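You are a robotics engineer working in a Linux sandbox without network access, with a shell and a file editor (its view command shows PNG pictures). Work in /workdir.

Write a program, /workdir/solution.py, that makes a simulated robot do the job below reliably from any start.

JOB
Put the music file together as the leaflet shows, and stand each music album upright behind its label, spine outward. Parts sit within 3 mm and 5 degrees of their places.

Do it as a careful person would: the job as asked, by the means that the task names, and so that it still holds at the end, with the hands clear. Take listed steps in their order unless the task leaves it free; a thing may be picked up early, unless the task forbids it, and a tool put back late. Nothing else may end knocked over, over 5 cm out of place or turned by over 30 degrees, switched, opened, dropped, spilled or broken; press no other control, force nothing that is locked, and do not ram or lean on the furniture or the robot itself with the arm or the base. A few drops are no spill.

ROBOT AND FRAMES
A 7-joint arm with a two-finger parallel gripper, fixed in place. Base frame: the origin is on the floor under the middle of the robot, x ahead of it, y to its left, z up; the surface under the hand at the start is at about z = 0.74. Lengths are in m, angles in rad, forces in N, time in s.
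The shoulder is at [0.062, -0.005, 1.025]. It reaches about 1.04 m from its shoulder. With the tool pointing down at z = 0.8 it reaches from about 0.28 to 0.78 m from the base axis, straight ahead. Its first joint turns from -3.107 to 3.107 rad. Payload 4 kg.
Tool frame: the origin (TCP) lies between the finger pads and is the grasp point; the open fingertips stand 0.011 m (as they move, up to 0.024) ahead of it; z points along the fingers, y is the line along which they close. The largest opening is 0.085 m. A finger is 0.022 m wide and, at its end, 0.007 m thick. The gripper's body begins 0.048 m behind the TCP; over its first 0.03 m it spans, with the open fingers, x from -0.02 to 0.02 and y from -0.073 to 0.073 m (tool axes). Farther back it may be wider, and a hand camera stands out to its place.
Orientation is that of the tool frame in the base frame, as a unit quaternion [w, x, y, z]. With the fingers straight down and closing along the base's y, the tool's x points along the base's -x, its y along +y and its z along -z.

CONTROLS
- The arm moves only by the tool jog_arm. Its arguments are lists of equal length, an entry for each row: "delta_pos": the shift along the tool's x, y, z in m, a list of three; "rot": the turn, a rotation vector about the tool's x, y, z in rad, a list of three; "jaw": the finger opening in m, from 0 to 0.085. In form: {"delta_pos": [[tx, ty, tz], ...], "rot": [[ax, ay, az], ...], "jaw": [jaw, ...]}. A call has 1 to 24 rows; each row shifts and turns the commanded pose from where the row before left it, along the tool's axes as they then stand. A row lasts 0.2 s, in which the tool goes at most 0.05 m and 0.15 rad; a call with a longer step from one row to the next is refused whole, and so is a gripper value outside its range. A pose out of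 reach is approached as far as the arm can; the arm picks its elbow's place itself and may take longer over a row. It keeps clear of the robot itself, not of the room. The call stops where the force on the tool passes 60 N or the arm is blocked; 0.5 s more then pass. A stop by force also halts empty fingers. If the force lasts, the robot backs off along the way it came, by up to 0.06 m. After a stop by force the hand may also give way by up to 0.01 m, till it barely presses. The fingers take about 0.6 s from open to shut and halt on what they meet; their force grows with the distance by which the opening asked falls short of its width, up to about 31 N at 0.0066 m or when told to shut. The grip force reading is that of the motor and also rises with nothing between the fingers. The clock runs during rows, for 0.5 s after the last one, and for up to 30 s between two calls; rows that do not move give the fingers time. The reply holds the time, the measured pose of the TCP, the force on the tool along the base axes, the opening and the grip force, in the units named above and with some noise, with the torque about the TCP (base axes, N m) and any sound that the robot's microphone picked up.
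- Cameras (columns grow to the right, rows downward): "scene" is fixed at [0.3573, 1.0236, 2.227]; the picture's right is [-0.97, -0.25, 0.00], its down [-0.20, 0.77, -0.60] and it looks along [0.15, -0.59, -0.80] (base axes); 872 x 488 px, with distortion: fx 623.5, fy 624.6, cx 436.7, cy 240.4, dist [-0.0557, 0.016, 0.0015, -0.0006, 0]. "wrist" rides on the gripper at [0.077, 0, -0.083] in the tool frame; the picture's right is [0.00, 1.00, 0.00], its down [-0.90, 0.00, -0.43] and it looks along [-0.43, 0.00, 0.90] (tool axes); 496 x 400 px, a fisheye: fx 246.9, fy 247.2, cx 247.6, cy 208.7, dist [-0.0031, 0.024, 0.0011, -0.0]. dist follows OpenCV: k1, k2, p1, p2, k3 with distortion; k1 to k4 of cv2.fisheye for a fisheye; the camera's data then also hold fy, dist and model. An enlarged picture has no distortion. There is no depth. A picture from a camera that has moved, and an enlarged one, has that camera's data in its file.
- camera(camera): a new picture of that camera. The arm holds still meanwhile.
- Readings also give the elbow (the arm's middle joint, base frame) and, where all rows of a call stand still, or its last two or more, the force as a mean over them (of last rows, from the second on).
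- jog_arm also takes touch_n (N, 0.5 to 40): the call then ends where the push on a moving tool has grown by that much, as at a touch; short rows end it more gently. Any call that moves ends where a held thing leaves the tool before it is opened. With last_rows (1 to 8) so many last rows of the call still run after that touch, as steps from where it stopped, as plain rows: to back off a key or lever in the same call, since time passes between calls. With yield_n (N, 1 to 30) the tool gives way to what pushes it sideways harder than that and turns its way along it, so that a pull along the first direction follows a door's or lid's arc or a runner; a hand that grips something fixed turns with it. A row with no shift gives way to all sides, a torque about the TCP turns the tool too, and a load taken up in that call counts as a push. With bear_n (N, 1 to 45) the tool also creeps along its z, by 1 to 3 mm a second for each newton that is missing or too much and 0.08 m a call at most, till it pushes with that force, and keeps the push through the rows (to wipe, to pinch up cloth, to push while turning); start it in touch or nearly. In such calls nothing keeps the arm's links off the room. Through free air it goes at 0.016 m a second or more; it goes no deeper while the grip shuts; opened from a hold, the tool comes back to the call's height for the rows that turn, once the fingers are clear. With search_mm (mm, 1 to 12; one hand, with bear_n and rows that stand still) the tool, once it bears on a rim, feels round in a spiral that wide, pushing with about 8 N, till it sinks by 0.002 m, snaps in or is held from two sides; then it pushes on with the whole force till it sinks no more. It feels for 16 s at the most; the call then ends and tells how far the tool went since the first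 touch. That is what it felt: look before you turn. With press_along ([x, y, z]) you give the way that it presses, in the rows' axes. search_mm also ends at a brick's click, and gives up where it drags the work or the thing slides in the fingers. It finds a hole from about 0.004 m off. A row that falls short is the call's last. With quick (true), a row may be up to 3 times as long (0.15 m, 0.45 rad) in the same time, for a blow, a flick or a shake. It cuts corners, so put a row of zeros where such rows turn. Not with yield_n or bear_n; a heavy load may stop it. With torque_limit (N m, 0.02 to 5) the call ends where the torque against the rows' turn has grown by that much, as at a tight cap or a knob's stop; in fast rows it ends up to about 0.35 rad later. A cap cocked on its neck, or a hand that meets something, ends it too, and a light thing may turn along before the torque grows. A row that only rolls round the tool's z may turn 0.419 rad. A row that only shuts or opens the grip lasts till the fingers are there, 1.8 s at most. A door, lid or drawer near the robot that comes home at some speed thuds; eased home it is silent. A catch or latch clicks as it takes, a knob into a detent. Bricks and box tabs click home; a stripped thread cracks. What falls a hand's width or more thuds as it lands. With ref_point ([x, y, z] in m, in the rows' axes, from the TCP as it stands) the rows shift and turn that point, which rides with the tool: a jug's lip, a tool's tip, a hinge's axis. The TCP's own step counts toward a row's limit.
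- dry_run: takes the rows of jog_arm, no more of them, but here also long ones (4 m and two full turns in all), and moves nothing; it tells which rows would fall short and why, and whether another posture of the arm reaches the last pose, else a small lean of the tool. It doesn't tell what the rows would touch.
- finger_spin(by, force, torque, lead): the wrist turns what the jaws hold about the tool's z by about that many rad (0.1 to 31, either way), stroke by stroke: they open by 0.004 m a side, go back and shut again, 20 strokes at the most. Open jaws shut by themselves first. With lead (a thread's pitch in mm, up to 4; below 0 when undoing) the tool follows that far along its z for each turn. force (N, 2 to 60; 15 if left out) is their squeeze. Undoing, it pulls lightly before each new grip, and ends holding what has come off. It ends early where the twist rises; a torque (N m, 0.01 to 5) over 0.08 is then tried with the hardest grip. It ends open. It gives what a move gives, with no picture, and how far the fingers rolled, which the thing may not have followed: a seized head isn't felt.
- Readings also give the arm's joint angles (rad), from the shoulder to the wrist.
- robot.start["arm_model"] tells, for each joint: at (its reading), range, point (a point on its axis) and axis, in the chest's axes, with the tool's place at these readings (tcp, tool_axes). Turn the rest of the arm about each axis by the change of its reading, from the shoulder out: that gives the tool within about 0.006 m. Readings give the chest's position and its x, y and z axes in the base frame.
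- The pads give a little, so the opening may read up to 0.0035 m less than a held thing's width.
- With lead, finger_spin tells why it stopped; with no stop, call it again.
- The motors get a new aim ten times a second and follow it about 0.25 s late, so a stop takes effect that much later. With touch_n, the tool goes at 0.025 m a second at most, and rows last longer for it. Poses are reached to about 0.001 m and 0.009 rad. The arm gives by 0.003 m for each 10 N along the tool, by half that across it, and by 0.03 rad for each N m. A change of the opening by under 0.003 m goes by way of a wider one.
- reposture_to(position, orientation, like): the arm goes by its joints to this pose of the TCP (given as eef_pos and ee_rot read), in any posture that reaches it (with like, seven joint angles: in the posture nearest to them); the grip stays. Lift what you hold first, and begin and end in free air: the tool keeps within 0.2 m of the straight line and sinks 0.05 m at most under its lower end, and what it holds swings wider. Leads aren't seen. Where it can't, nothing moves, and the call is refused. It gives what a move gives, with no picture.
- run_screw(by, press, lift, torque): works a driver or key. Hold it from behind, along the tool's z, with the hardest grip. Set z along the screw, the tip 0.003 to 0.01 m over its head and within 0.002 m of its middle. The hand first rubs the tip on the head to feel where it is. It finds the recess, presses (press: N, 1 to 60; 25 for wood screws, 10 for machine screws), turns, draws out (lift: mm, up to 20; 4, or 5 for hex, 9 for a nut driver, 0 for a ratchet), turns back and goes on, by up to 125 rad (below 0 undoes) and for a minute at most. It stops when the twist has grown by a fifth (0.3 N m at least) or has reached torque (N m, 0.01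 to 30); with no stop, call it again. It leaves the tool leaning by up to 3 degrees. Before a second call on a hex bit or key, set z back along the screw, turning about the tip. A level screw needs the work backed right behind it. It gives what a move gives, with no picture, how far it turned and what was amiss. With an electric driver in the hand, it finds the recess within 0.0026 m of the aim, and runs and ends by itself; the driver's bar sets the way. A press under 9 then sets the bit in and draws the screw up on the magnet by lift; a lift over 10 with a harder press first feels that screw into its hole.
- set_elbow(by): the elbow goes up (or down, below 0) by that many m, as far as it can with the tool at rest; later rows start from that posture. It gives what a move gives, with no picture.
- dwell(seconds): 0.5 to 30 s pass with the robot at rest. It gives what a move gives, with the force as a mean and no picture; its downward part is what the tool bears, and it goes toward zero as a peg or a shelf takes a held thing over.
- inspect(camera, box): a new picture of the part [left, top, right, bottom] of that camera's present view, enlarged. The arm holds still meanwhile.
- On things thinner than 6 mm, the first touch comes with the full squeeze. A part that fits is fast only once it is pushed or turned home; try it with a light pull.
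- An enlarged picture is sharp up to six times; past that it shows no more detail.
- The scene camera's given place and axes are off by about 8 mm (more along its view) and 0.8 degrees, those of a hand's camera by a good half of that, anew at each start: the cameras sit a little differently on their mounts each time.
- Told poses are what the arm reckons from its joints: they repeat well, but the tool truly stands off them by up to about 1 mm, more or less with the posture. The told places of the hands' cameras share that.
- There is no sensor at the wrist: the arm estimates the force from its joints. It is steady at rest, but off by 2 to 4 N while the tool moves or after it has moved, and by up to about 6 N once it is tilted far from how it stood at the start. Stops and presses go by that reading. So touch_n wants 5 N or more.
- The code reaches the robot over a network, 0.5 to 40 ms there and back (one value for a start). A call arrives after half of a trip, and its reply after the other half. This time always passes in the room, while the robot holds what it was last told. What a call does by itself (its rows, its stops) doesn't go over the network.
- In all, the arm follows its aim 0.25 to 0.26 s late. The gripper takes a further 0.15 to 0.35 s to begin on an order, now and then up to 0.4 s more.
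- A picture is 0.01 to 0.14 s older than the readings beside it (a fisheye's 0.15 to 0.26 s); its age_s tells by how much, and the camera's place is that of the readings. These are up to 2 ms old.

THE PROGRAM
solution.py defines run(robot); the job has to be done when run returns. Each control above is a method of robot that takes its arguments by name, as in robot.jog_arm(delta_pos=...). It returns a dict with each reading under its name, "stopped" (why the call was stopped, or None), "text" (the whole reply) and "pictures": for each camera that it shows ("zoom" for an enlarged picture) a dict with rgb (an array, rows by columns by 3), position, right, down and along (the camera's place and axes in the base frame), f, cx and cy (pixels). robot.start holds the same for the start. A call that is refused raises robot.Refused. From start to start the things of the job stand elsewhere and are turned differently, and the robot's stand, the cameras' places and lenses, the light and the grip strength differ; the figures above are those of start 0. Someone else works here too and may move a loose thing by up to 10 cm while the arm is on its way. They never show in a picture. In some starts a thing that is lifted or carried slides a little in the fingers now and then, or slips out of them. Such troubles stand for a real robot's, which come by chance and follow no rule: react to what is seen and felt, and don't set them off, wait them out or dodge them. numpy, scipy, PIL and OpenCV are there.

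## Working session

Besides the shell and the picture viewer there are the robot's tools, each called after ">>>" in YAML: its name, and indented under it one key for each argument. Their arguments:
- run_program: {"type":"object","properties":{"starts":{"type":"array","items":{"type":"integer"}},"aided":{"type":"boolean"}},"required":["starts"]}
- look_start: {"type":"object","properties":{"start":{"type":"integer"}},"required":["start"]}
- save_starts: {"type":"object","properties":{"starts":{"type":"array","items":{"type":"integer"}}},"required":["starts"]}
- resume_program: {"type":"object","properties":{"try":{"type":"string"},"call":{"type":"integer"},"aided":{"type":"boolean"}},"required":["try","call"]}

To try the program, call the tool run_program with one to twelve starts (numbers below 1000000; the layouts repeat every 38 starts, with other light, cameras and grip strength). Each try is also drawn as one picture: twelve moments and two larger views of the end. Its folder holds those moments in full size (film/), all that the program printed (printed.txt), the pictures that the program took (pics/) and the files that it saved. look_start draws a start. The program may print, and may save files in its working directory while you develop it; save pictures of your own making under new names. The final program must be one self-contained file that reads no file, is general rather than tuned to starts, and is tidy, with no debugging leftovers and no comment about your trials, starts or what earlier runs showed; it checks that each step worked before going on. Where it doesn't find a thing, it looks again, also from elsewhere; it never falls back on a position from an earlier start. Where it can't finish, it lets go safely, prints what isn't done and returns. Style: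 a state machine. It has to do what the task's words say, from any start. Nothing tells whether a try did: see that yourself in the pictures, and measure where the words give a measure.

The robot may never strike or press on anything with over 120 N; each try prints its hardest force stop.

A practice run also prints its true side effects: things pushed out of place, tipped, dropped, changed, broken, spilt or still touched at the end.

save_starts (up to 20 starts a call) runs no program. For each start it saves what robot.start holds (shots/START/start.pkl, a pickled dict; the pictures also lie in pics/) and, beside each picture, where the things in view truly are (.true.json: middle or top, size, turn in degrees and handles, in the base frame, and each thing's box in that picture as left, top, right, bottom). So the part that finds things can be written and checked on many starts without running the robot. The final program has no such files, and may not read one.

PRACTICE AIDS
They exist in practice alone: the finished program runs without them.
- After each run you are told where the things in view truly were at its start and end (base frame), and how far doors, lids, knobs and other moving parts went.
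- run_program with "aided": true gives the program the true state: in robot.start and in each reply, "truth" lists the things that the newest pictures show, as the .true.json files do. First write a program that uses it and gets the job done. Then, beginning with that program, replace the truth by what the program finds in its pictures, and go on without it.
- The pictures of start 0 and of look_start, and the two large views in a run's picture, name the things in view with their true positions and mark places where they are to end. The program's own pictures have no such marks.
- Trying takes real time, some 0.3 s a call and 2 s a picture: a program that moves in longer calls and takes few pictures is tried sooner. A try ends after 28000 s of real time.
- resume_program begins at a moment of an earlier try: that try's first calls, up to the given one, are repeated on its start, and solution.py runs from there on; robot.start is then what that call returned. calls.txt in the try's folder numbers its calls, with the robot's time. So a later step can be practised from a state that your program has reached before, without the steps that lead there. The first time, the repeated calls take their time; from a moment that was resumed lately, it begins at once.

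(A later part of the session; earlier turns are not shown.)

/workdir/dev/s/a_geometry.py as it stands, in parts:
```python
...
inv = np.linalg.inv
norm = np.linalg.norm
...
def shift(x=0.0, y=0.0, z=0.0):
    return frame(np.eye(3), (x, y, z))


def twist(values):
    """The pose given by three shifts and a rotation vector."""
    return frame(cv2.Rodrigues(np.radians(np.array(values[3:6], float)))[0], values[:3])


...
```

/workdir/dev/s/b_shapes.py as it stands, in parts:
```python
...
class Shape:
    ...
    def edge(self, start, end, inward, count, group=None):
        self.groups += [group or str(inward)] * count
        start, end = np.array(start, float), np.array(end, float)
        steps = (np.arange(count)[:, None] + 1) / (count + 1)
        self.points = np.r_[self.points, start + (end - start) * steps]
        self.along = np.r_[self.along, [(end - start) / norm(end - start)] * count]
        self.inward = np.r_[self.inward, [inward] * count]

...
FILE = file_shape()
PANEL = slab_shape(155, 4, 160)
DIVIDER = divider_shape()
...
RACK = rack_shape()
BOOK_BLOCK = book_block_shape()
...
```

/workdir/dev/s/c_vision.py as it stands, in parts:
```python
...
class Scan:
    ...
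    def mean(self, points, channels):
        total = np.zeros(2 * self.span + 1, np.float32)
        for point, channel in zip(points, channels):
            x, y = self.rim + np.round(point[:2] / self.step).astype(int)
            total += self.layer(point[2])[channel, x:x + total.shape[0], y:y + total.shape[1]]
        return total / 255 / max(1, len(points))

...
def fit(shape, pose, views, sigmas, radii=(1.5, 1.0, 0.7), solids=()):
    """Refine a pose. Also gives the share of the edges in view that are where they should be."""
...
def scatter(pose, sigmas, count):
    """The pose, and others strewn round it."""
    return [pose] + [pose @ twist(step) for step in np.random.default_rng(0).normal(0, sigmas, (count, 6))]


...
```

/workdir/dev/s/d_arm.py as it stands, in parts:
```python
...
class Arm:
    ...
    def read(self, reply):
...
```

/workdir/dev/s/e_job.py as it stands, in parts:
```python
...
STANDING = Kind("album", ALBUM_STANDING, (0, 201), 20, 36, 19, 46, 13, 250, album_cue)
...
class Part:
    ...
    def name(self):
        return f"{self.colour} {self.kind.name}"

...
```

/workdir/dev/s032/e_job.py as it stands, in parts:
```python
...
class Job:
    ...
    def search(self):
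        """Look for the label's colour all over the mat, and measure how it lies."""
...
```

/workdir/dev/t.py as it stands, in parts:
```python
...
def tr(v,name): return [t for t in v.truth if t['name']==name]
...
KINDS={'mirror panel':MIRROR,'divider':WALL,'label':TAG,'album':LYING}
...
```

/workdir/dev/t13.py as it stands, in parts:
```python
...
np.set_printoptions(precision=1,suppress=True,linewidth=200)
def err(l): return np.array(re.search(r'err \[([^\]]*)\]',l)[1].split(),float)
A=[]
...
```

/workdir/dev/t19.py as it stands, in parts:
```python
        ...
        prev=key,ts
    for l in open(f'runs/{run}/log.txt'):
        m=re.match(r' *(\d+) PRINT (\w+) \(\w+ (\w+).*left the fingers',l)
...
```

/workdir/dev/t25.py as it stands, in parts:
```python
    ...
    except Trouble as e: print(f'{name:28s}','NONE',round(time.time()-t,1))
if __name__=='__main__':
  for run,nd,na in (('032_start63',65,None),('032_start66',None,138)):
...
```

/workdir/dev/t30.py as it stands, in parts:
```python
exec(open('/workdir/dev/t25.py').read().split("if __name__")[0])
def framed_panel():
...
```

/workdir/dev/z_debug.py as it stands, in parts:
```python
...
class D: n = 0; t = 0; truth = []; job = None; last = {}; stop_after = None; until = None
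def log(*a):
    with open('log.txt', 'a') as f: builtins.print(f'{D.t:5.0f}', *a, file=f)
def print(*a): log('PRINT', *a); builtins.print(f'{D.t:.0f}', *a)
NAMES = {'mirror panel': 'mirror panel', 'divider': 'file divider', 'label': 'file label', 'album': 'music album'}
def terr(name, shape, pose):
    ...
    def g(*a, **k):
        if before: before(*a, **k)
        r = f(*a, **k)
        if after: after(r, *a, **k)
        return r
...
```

View /workdir/pics/a.png

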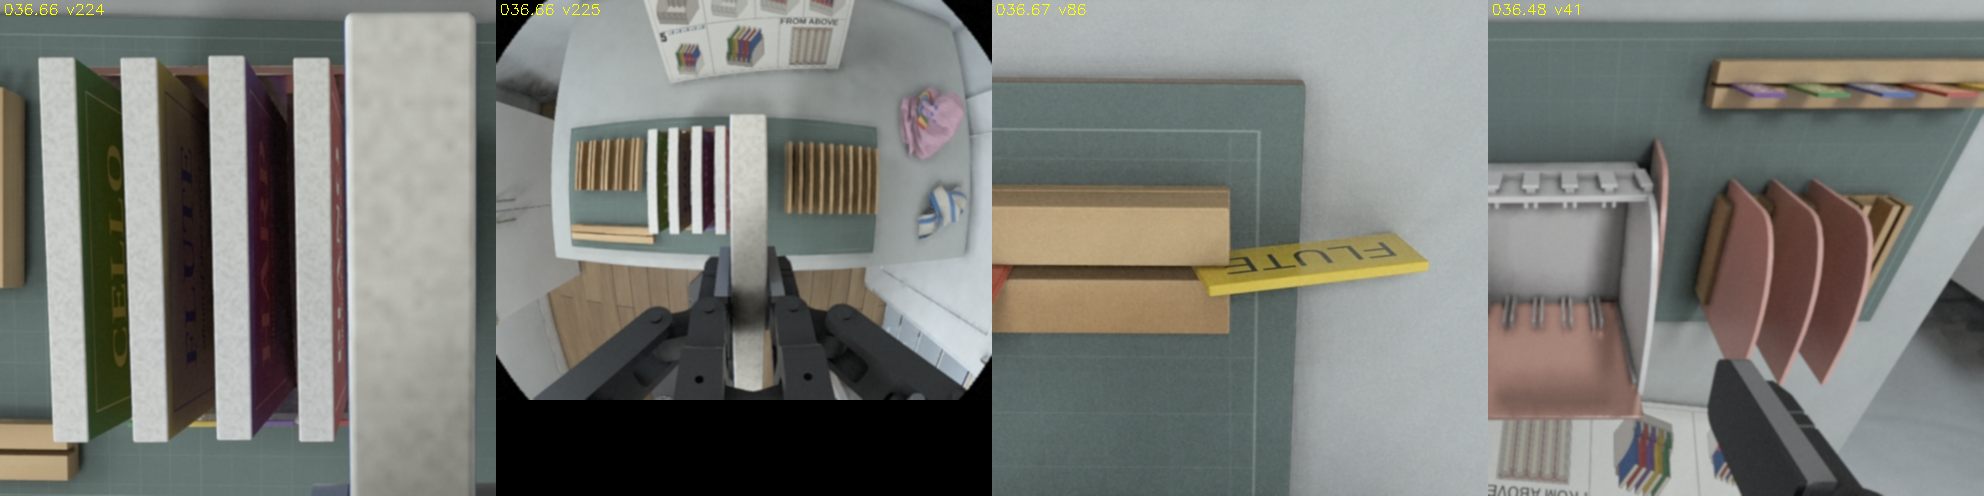

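```bash
cd /workdir; cat > dev/t32.py <<'E'
exec(open('/workdir/dev/t25.py').read().split("if __name__")[0])
import copy,re
def framed(shape):
    shape = copy.deepcopy(shape)
    (x, y, _), front, rear = shape.size / 2, shape.boxes[0, 1, 2], shape.size[2]
    for side in (-y, y):
        shape.edge((-x, side, 0), (-x, side, front), (1, 0, 0), int(front / 10))
        shape.edge((x, side, 0), (x, side, rear), (-1, 0, 0), int(rear / 10))
        shape.edge((-x, side, 0), (x, side, 0), (0, 0, 1), 14)
    return shape
for run in ('036_start41','036_start48','036_start55','036_start60','035_start50','036_start93','036_start66','036_start53'):
    B=[l for l in open(f'runs/{run}/log.txt') if '  board v' in l][:4 if run[-2:] in('55','60') else 2]
    for l in B:
        n=int(re.search(r' v(\d+)',l)[1]); c,r=[np.array(x.split(),float) for x in re.findall(r'\[([^\]]*)\]',l)[:2]]
        vs=[L(run,k) for k in range(n-7,n+1)]; v=vs[-1]; p=v.p; F=p['file']; shape=v.kind.shape
        if shape is PANEL: continue
        solids=[((STANDING if q[1] else KINDS[q[0]]).shape,F@q[3] if q[5] else q[4]) for q in p['parts'] if q[4] is not None]+[(FILE,F),(RACK,p['firsts'][1]*0+shift(*np.mean([f[:3,3] for f in p['firsts'][:5]],0)[:2],F[2,3])),(BOOK_BLOCK,shift(*np.mean([f[:3,3] for f in p['firsts'][10:]],0)[:2],F[2,3]))]
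        h=shift(z=shape.size[2]/2); M=F@twist(np.r_[c,r]); t0=time.time(); FS=framed(shape)
        def er(P):
            c=(P@h)[:3,3]; T=min(tr(v,'file divider' if shape is DIVIDER else 'music album'),key=lambda t:norm(np.multiply(t['centre'],1e3)-c))
            return f"{(c-np.multiply(T['centre'],1e3)).round(1)} tilt {np.degrees(np.arccos(P[2,2]))-T['tilt']:.1f}"
        s0=fit(FS,M@inv(h),vs,(0.01,)*6,(1.0,),solids)[1]
        out=[fit(FS,g@inv(h),vs,(3,3,3,3,3,3),(3,2,1.2),solids) for g in scatter(M,(3,3,3,3,2,2),15)]
        Q,s=max(out,key=lambda o:o[1])
        print(run,n,v.kind.name[:3],er(M@inv(h)),round(s0,2),'->',er(Q),round(s,2),round(time.time()-t0,1))
E
python3 dev/t32.py; python3 - <<'E'
import re,glob,numpy as np
a=[];b=[];s=[]
for f in glob.glob('/workdir/runs/03[256]_*/log.txt')+glob.glob('/workdir/runs/019_*/log.txt'):
    L=open(f).read().split('\n')
    for i,l in enumerate(L[:-3]):
        if re.search(r'LOCATE \w+ label',l) and 'measure' in L[i+1] and 'measure' in L[i+2] and 'tilt 0' in L[i+1]:
            m=[re.search(r'scan ([\d.]+)',x) for x in L[i+1:i+3]]
            if all(m): a.append(float(m[0][1])); b.append(float(m[1][1]))
print(len(a),np.sort(a)[:12],np.sort(b)[:8])
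E
for n in 66 93 53; do grep -E -A1 "^ *[0-9]+ CARRY .* album" runs/036_start$n/log.txt | grep "  file" | cut -c1-50 | tr '\n' ' '; echo; done;  for n in 61 62 64; do grep -E -A1 "^ *[0-9]+ CARRY .* album" runs/032_start$n/log.txt | grep "  file" | cut -c19-50 | tr '\n' ' '; echo; done
```

```text
036_start41 42 div [1.2 1.4 3.1] tilt 4.0 0.36 -> [ 1.4  1.  -1.5] tilt 2.0 0.71 2.3
036_start41 54 div [ 2.3 -1.3  0.8] tilt 2.0 0.63 -> [ 1.7  0.3 -0.4] tilt -0.2 0.83 2.7
036_start48 42 div [0.1 0.4 5.5] tilt 1.0 0.59 -> [0.3 0.6 0.8] tilt -0.4 0.84 2.2
036_start48 91 div [-21.4  -7.   19. ] tilt 75.5 0.23 -> [-25.2  -5.6  19.7] tilt 70.3 0.34 2.2
036_start55 42 div [-0.4 -1.9  4.8] tilt 4.1 0.47 -> [ 0.5 -0.6  1.2] tilt -0.1 0.71 2.3
036_start55 64 div [ 0.2 -2.7 -1.2] tilt 0.6 0.54 -> [-0.3 -0.9 -0.5] tilt -0.6 0.83 2.6
036_start55 86 div [ 0.6 14.3 22.6] tilt 11.2 0.44 -> [-3.3 15.3 19.3] tilt 13.8 0.53 2.2
036_start55 94 div [ 7.  19.5 27.7] tilt 2.0 0.35 -> [ 5.4 19.8 32.5] tilt 6.2 0.58 2.2
036_start60 64 div [1.2 1.2 0.9] tilt 4.7 0.51 -> [ 0.5  0.8 -0.4] tilt 1.0 0.75 2.5
036_start60 76 div [-18.4  24.2  29.9] tilt -10.5 0.28 -> [-16.   27.6  34.1] tilt -10.4 0.35 2.3
036_start60 84 div [ -3.3  15.1 -24.1] tilt 31.5 0.31 -> [  0.3  16.  -23.1] tilt 28.6 0.5 2.1
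036_start60 92 div [-0.1  8.8 -5.5] tilt 38.1 0.38 -> [-0.1 10.8  0.2] tilt 39.3 0.43 2.1
035_start50 44 div [0.5 1.  0.5] tilt 3.1 0.56 -> [ 0.4  0.1 -2. ] tilt 1.3 0.73 2.1
035_start50 140 alb [ 0.7 -0.6  8. ] tilt -0.3 0.43 -> [ 0.8  0.7 -0.1] tilt 0.1 0.97 2.6
036_start93 129 alb [-0.9  2.8 -2. ] tilt 0.2 0.72 -> [ 0.1  1.4 -0.8] tilt -0.5 0.93 2.5
036_start93 150 alb [-1.   2.1 -2. ] tilt 0.8 0.72 -> [-0.4  1.4 -1. ] tilt 0.2 0.91 2.5
036_start66 150 alb [ 0.5  0.7 -0.2] tilt -0.2 0.8 -> [ 0.6  0.2 -0.2] tilt -0.5 0.94 2.6
036_start53 157 alb [0.9 0.7 0.4] tilt 0.7 0.84 -> [ 0.5  0.8 -0.2] tilt 0.3 0.89 2.9
036_start53 165 alb [ 1.2  1.3 -0.6] tilt 0.1 0.84 -> [ 0.6  0.7 -0. ] tilt 0.3 0.93 2.5
160 [0.63 0.63 0.65 0.65 0.66 0.66 0.66 0.66 0.66 0.67 0.67 0.68] [0.32 0.32 0.33 0.33 0.34 0.35 0.35 0.35]
 1484    file v162 scan None fit [0.9] [639.5   0.  1728    file v183 scan None fit [0.74] [639.8   0  1834    file v193 scan 0.29 fit [0.67, 0.67] [639  1942    file v203 scan None fit [0.71] [640.1   0  2394    file v255 scan 0.22 fit [0.0, 0.45] [635. 
  796    file v133 scan None fit [0.7] [522.2 -49.  1018    file v154 scan None fit [0.77] [522.3 -49  1054    file v161 scan None fit [0.72] [522.4 -48  1091    file v168 scan None fit [0.78] [522.3 -49  1127    file v175 scan None fit [0.73] [522.5 -48  1381    file v196 scan 0.29 fit [0.64, 0.64] [522 
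  732    file v140 scan None fit [0.79] [572.8  50  1138    file v177 scan None fit [0.73] [572.9  50 
 scan None fit [0.78] [622.4 -49  scan None fit [0.82] [622.1 -49  scan None fit [0.62] [622.3 -49  scan None fit [0.77] [622.7 -49  scan None fit [0.65] [622.6 -49 
 scan None fit [0.67] [572.6  98  scan None fit [0.76] [572.2  98  scan None fit [0.62] [572.5  98  scan None fit [0.67] [572.2  99  scan None fit [0.64] [572.4  99 
 scan None fit [0.71] [623.   48  scan None fit [0.73] [622.6  48  scan None fit [0.6] [623.   48.  scan None fit [0.7] [622.7  48.  scan None fit [0.54] [623.3  48 
```

```bash
cd /workdir/dev; wc -l s/*.py; cat build.sh; cat s/a_geometry.py s/b_shapes.py
```

```text
   79 s/a_geometry.py
  172 s/b_shapes.py
  518 s/c_vision.py
  256 s/d_arm.py
  940 s/e_job.py
 1965 total
#!/bin/bash
cd /workdir; cat dev/s/[a-e]_*.py > solution.py
if [ "$1" != final ]; then cat dev/z_debug.py >> solution.py; [ -n "$1" ] && echo "$1" >> solution.py; fi
python3 -c "exec(compile(open('solution.py').read(),'solution.py','exec'))" && wc -l solution.py
"""Put the music file together and stand each album upright behind its label.

Lengths are in mm and angles in degrees, except at the calls to the robot. Poses are 4 x 4
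matrices. The hand camera finds everything by fitting edge models to its pictures.
"""
import enum
import itertools
from dataclasses import dataclass

import cv2
import numpy as np
from scipy.ndimage import map_coordinates, maximum_filter1d, uniform_filter
from scipy.optimize import differential_evolution, least_squares
from scipy.spatial.transform import Rotation

inv = np.linalg.inv
norm = np.linalg.norm


# ---------------------------------------------------------------- poses

def frame(axes, origin):
    pose = np.eye(4)
    pose[:3, :3], pose[:3, 3] = axes, origin
    return pose


def shift(x=0.0, y=0.0, z=0.0):
    return frame(np.eye(3), (x, y, z))


def twist(values):
    """The pose given by three shifts and a rotation vector."""
    return frame(cv2.Rodrigues(np.radians(np.array(values[3:6], float)))[0], values[:3])


def untwist(pose):
    return np.r_[pose[:3, 3], Rotation.from_matrix(pose[:3, :3]).as_rotvec(degrees=True)]


def roll(angle):
    return twist((0, 0, 0, angle, 0, 0))


def pitch(angle):
    return twist((0, 0, 0, 0, angle, 0))


def yaw(angle):
    return twist((0, 0, 0, 0, 0, angle))


def heading(pose):
    return np.degrees(np.arctan2(pose[1, 0], pose[0, 0]))


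def leaning(tool):
    """How far the fingers are from pointing straight down."""
    return np.degrees(np.arctan2(norm(tool[:2, 2]), -tool[2, 2]))


def apply(pose, points):
    return np.asarray(points, float) @ pose[:3, :3].T + pose[:3, 3]


def distance(a, b):
    return norm(a[:3, 3] - b[:3, 3])


def unlike(a, b):
    """Whether two poses differ by more than about a finger's length, or a slight turn."""
    return norm(untwist(inv(a) @ b) / np.repeat((45, 14), 3)) > 1


def pointing(lean=0.0):
    """Fingers down with the camera on the far side, leaning so that they point ahead."""
    return pitch(-lean) @ np.diag([1.0, -1.0, -1.0, 1.0])


# ---------------------------------------------------------------- what the things look like

class Shape:
    """Edge samples of a thing's top faces, the boxes that it fills and where its colour shows.

    The origin is in the middle of the foot. A flat part has its length along x and z up.
    """

    def __init__(self, size, pale=False):
        self.size, self.pale = np.array(size, float), pale
        self.points, self.along, self.inward = (np.zeros((0, 3)) for _ in range(3))
        self.groups, self.boxes = [], np.zeros((0, 2, 3))
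        self.painted, self.bare = np.zeros((0, 3)), np.zeros((0, 3))
        self.ends = [self.size * (0.5, 0, 1)]       # what the camera sees of it while it is held

    def edge(self, start, end, inward, count, group=None):
        self.groups += [group or str(inward)] * count
        start, end = np.array(start, float), np.array(end, float)
        steps = (np.arange(count)[:, None] + 1) / (count + 1)
        self.points = np.r_[self.points, start + (end - start) * steps]
        self.along = np.r_[self.along, [(end - start) / norm(end - start)] * count]
        self.inward = np.r_[self.inward, [inward] * count]

    def block(self, xs, ys, top, sides="", foot=0.0, spacing=7.0, least=2):
        """A box; sides names the edges of its top face that show, in capitals the upper ones."""
        (x0, x1), (y0, y1) = sorted(xs), sorted(ys)
        self.boxes = np.r_[self.boxes, [[(x0, y0, foot), (x1, y1, top)]]]
        rims = {"x": ((x0, y0), (x0, y1), (1, 0, 0)), "X": ((x1, y0), (x1, y1), (-1, 0, 0)),
                "y": ((x0, y0), (x1, y0), (0, 1, 0)), "Y": ((x0, y1), (x1, y1), (0, -1, 0))}
        for start, end, inward in (rims[side] for side in sides):
            count = max(least, int(norm(np.subtract(start, end)) / spacing))
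            self.edge((*start, top), (*end, top), inward, count)

    def shoulder(self, front, length, low, high, ys):
        """A wall whose top rises from its front end along a quarter of an ellipse."""
        angles = np.linspace(0, np.pi / 2, 15)
        curve = np.c_[front + length * (1 - np.cos(angles)), low + (high - low) * np.sin(angles)]
        for index, ((x0, z0), (x1, z1)) in enumerate(zip(curve, curve[1:])):
            self.block((x0, x1), ys, z0)
            if index > 2:
                self.edge((x0, min(ys), z0), (x1, min(ys), z1), (0, 1, 0), 1)
                self.edge((x0, max(ys), z0), (x1, max(ys), z1), (0, -1, 0), 1)

    def ending(self, x, z, slope=0.0):
        """More samples on both sides of a flat part's top edge, just short of its end at x."""
        inner = (x - np.sign(x) * 7, z + 7 * slope)
        for side in (-1, 1):
            y = side * self.size[1] / 2
            self.edge((x, y, z), (inner[0], y, inner[1]), (0, -side, 0), 2, f"ending {x}")

    def corners(self):
        low, high = self.boxes[:, 0].min(0), self.boxes[:, 1].max(0)
        return np.array(list(itertools.product(*zip(low, high))))

    def covers(self, points, margin=0.0):
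        """Which points lie within the shape, or within a margin round it."""
        low, high = self.boxes[:, 0] - margin, self.boxes[:, 1] + margin
        return ((points[:, None] >= low) & (points[:, None] <= high)).all(2).any(1)

    def skin(self, count):
        """Points strewn over a flat part's faces and front edge, each with its area as a vector."""
        length, thickness, height = self.size
        x, z = (np.arange(count)[:, None] * (0.754878, 0.569840) % 1 * (length, height)).T
        sides, front = np.arange(count) % 2 * 2 - 1, np.linspace(0, self.boxes[0, 1, 2], count // 20)
        points = np.r_[np.c_[x - length / 2, sides * thickness / 2, z], [(-length / 2, 0, z) for z in front]]
        areas = np.r_[np.outer(sides, (0, 2 * length * height / count, 0)),
                      [(-thickness * front[1], 0, 0)] * len(front)]
        return points[self.covers(points)], areas[self.covers(points)]


def slab_shape(length, thickness, height):
    shape = Shape((length, thickness, height))
    shape.block((-length / 2, length / 2), (-thickness / 2, thickness / 2), height, "xXyY",
                spacing=length / 14, least=4)
    shape.ending(-length / 2, height)
    shape.ending(length / 2, height)
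    shape.painted = np.array([(x * length, 0, height) for x in np.linspace(-0.45, 0.45, 10)])
    shape.bare = np.array([(x, 0, height) for x in (-length / 2 - 6, length / 2 + 6)])
    return shape


def framed_shape(length, thickness, height):
    shape = slab_shape(length, thickness, height)
    for x, y in itertools.product((-length / 2, length / 2), (-thickness / 2, thickness / 2)):
        shape.edge((x, y, 0), (x, y, height), (-np.sign(x), 0, 0), 16)
    return shape


def label_shape():
    shape = slab_shape(24, 3, 62)
    shape.painted = np.array([(x, 0, z) for x in (-10, -4, 4, 10) for z in (60, 44, 24)])
    shape.bare = np.array([(x, 0, z) for x in (-17, 17) for z in (60, 44)])
    shape.ends = [(12, 0, 0), (-12, 0, 62)]
    return shape


def divider_shape():
    shape = Shape((157, 4, 125))
    shape.shoulder(-78.5, 103, 75, 125, (-2, 2))
    shape.block((24.5, 78.5), (-2, 2), 125, "XyY", spacing=9, least=4)
    shape.edge((-75.7, -2, 87), (-75.7, 2, 87), (1, 0, 0), 3)
    shape.ending(-75.7, 87, slope=1.5)
    shape.ending(78.5, 125)
    shape.painted = np.array([(x, 0, 125) for x in np.linspace(10, 74, 8)])
    shape.bare = np.array([(85, 0, 125)])
    return shape


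def file_shape():
    shape = Shape((180, 166, 141), pale=True)
    shape.block((-82.9, -77.9), (-76, 76), 87, "xX")
    shape.block((-90, -82.9), (-83, 83), 48)
    shape.block((85.3, 90.3), (-72, 72), 60, "xX")
    for y in DIVIDER_SLOTS:
        for side in (-1, 1):
            shape.block((-77.9, -72), (y + 2.5 * side, y + 5.5 * side), 85, "XyY")
            shape.block((68.3, 80.3), (y + 2.5 * side, y + 5.5 * side), 60, "xyY")
        shape.block((-90, -87.2), (y - 6.2, y + 6.2), 80, "xXyY", foot=48)
    for side in (-1, 1):
        wall = (78 * side, 83 * side)
        shape.block((-90, -84), (74 * side, 83 * side), 80)
        shape.shoulder(-84, 118.5, 84, 141, wall)
        shape.block((34.5, 90.3), wall, 141, "XyY")
        for rail in ((75.3, 80.3), (85.3, 90.3)):
            shape.block(rail, (73 * side, 78 * side), 137, "xX")
    return shape


def rack_shape():
    shape = Shape((120, 179.2, 31), pale=True)
    shape.block((-60, 60), (-89.6, 89.6), 6)
    for y, side in itertools.product(range(-80, 81, 40), (-1, 1)):
        shape.block((-60, 60), (y + 2.4 * side, y + 9.6 * side), 31, "xXyY", spacing=15)
    return shape


def book_block_shape():
    shape = Shape((150, 214, 51), pale=True)
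    shape.block((-75, 75), (-107, 107), 6)
    for y in np.arange(-103.5, 104, 23):
        shape.block((-75, 75), (y - 3.5, y + 3.5), 51, "xXyY", spacing=15)
    return shape


def off_mat_shape():
    shape = Shape((6000, 6000, 0))
    for xs, ys in (((-3000, -205), (-3000, 3000)), ((160, 3000), (-3000, 3000)),
                   ((-205, 160), (430, 3000)), ((-205, 160), (-3000, -430))):
        shape.block(xs, ys, 0, foot=-5)
    return shape


DIVIDER_SLOTS = (-48, -16, 16, 48)
COMPARTMENTS = (64, 32, 0, -32, -64)
FILE = file_shape()
PANEL = slab_shape(155, 4, 160)
DIVIDER = divider_shape()
LABEL = label_shape()
ALBUM_LYING = slab_shape(210, 14, 148)
ALBUM_STANDING = slab_shape(148, 14, 210)
RACK = rack_shape()
BOOK_BLOCK = book_block_shape()
OFF_MAT = off_mat_shape()           # round the file; wood out there is coloured like the plates
STRIP = slab_shape(48, 36, 14)      # the piece of the label strip round one label's foot

# Hue, its spread, and the least and the most saturation.
COLOURS = {"red": (0, 12, 0.5, 1), "yellow": (48, 8, 0.55, 1), "green": (127, 20, 0.36, 1),
           "blue": (220, 16, 0.42, 1), "purple": (268, 20, 0.35, 1),
           "pink": (10, 14, 0.18, 0.5), "copper": (14, 16, 0.15, 0.8)}
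ALBUM_COLOURS = ("red", "yellow", "green", "blue", "purple")
```

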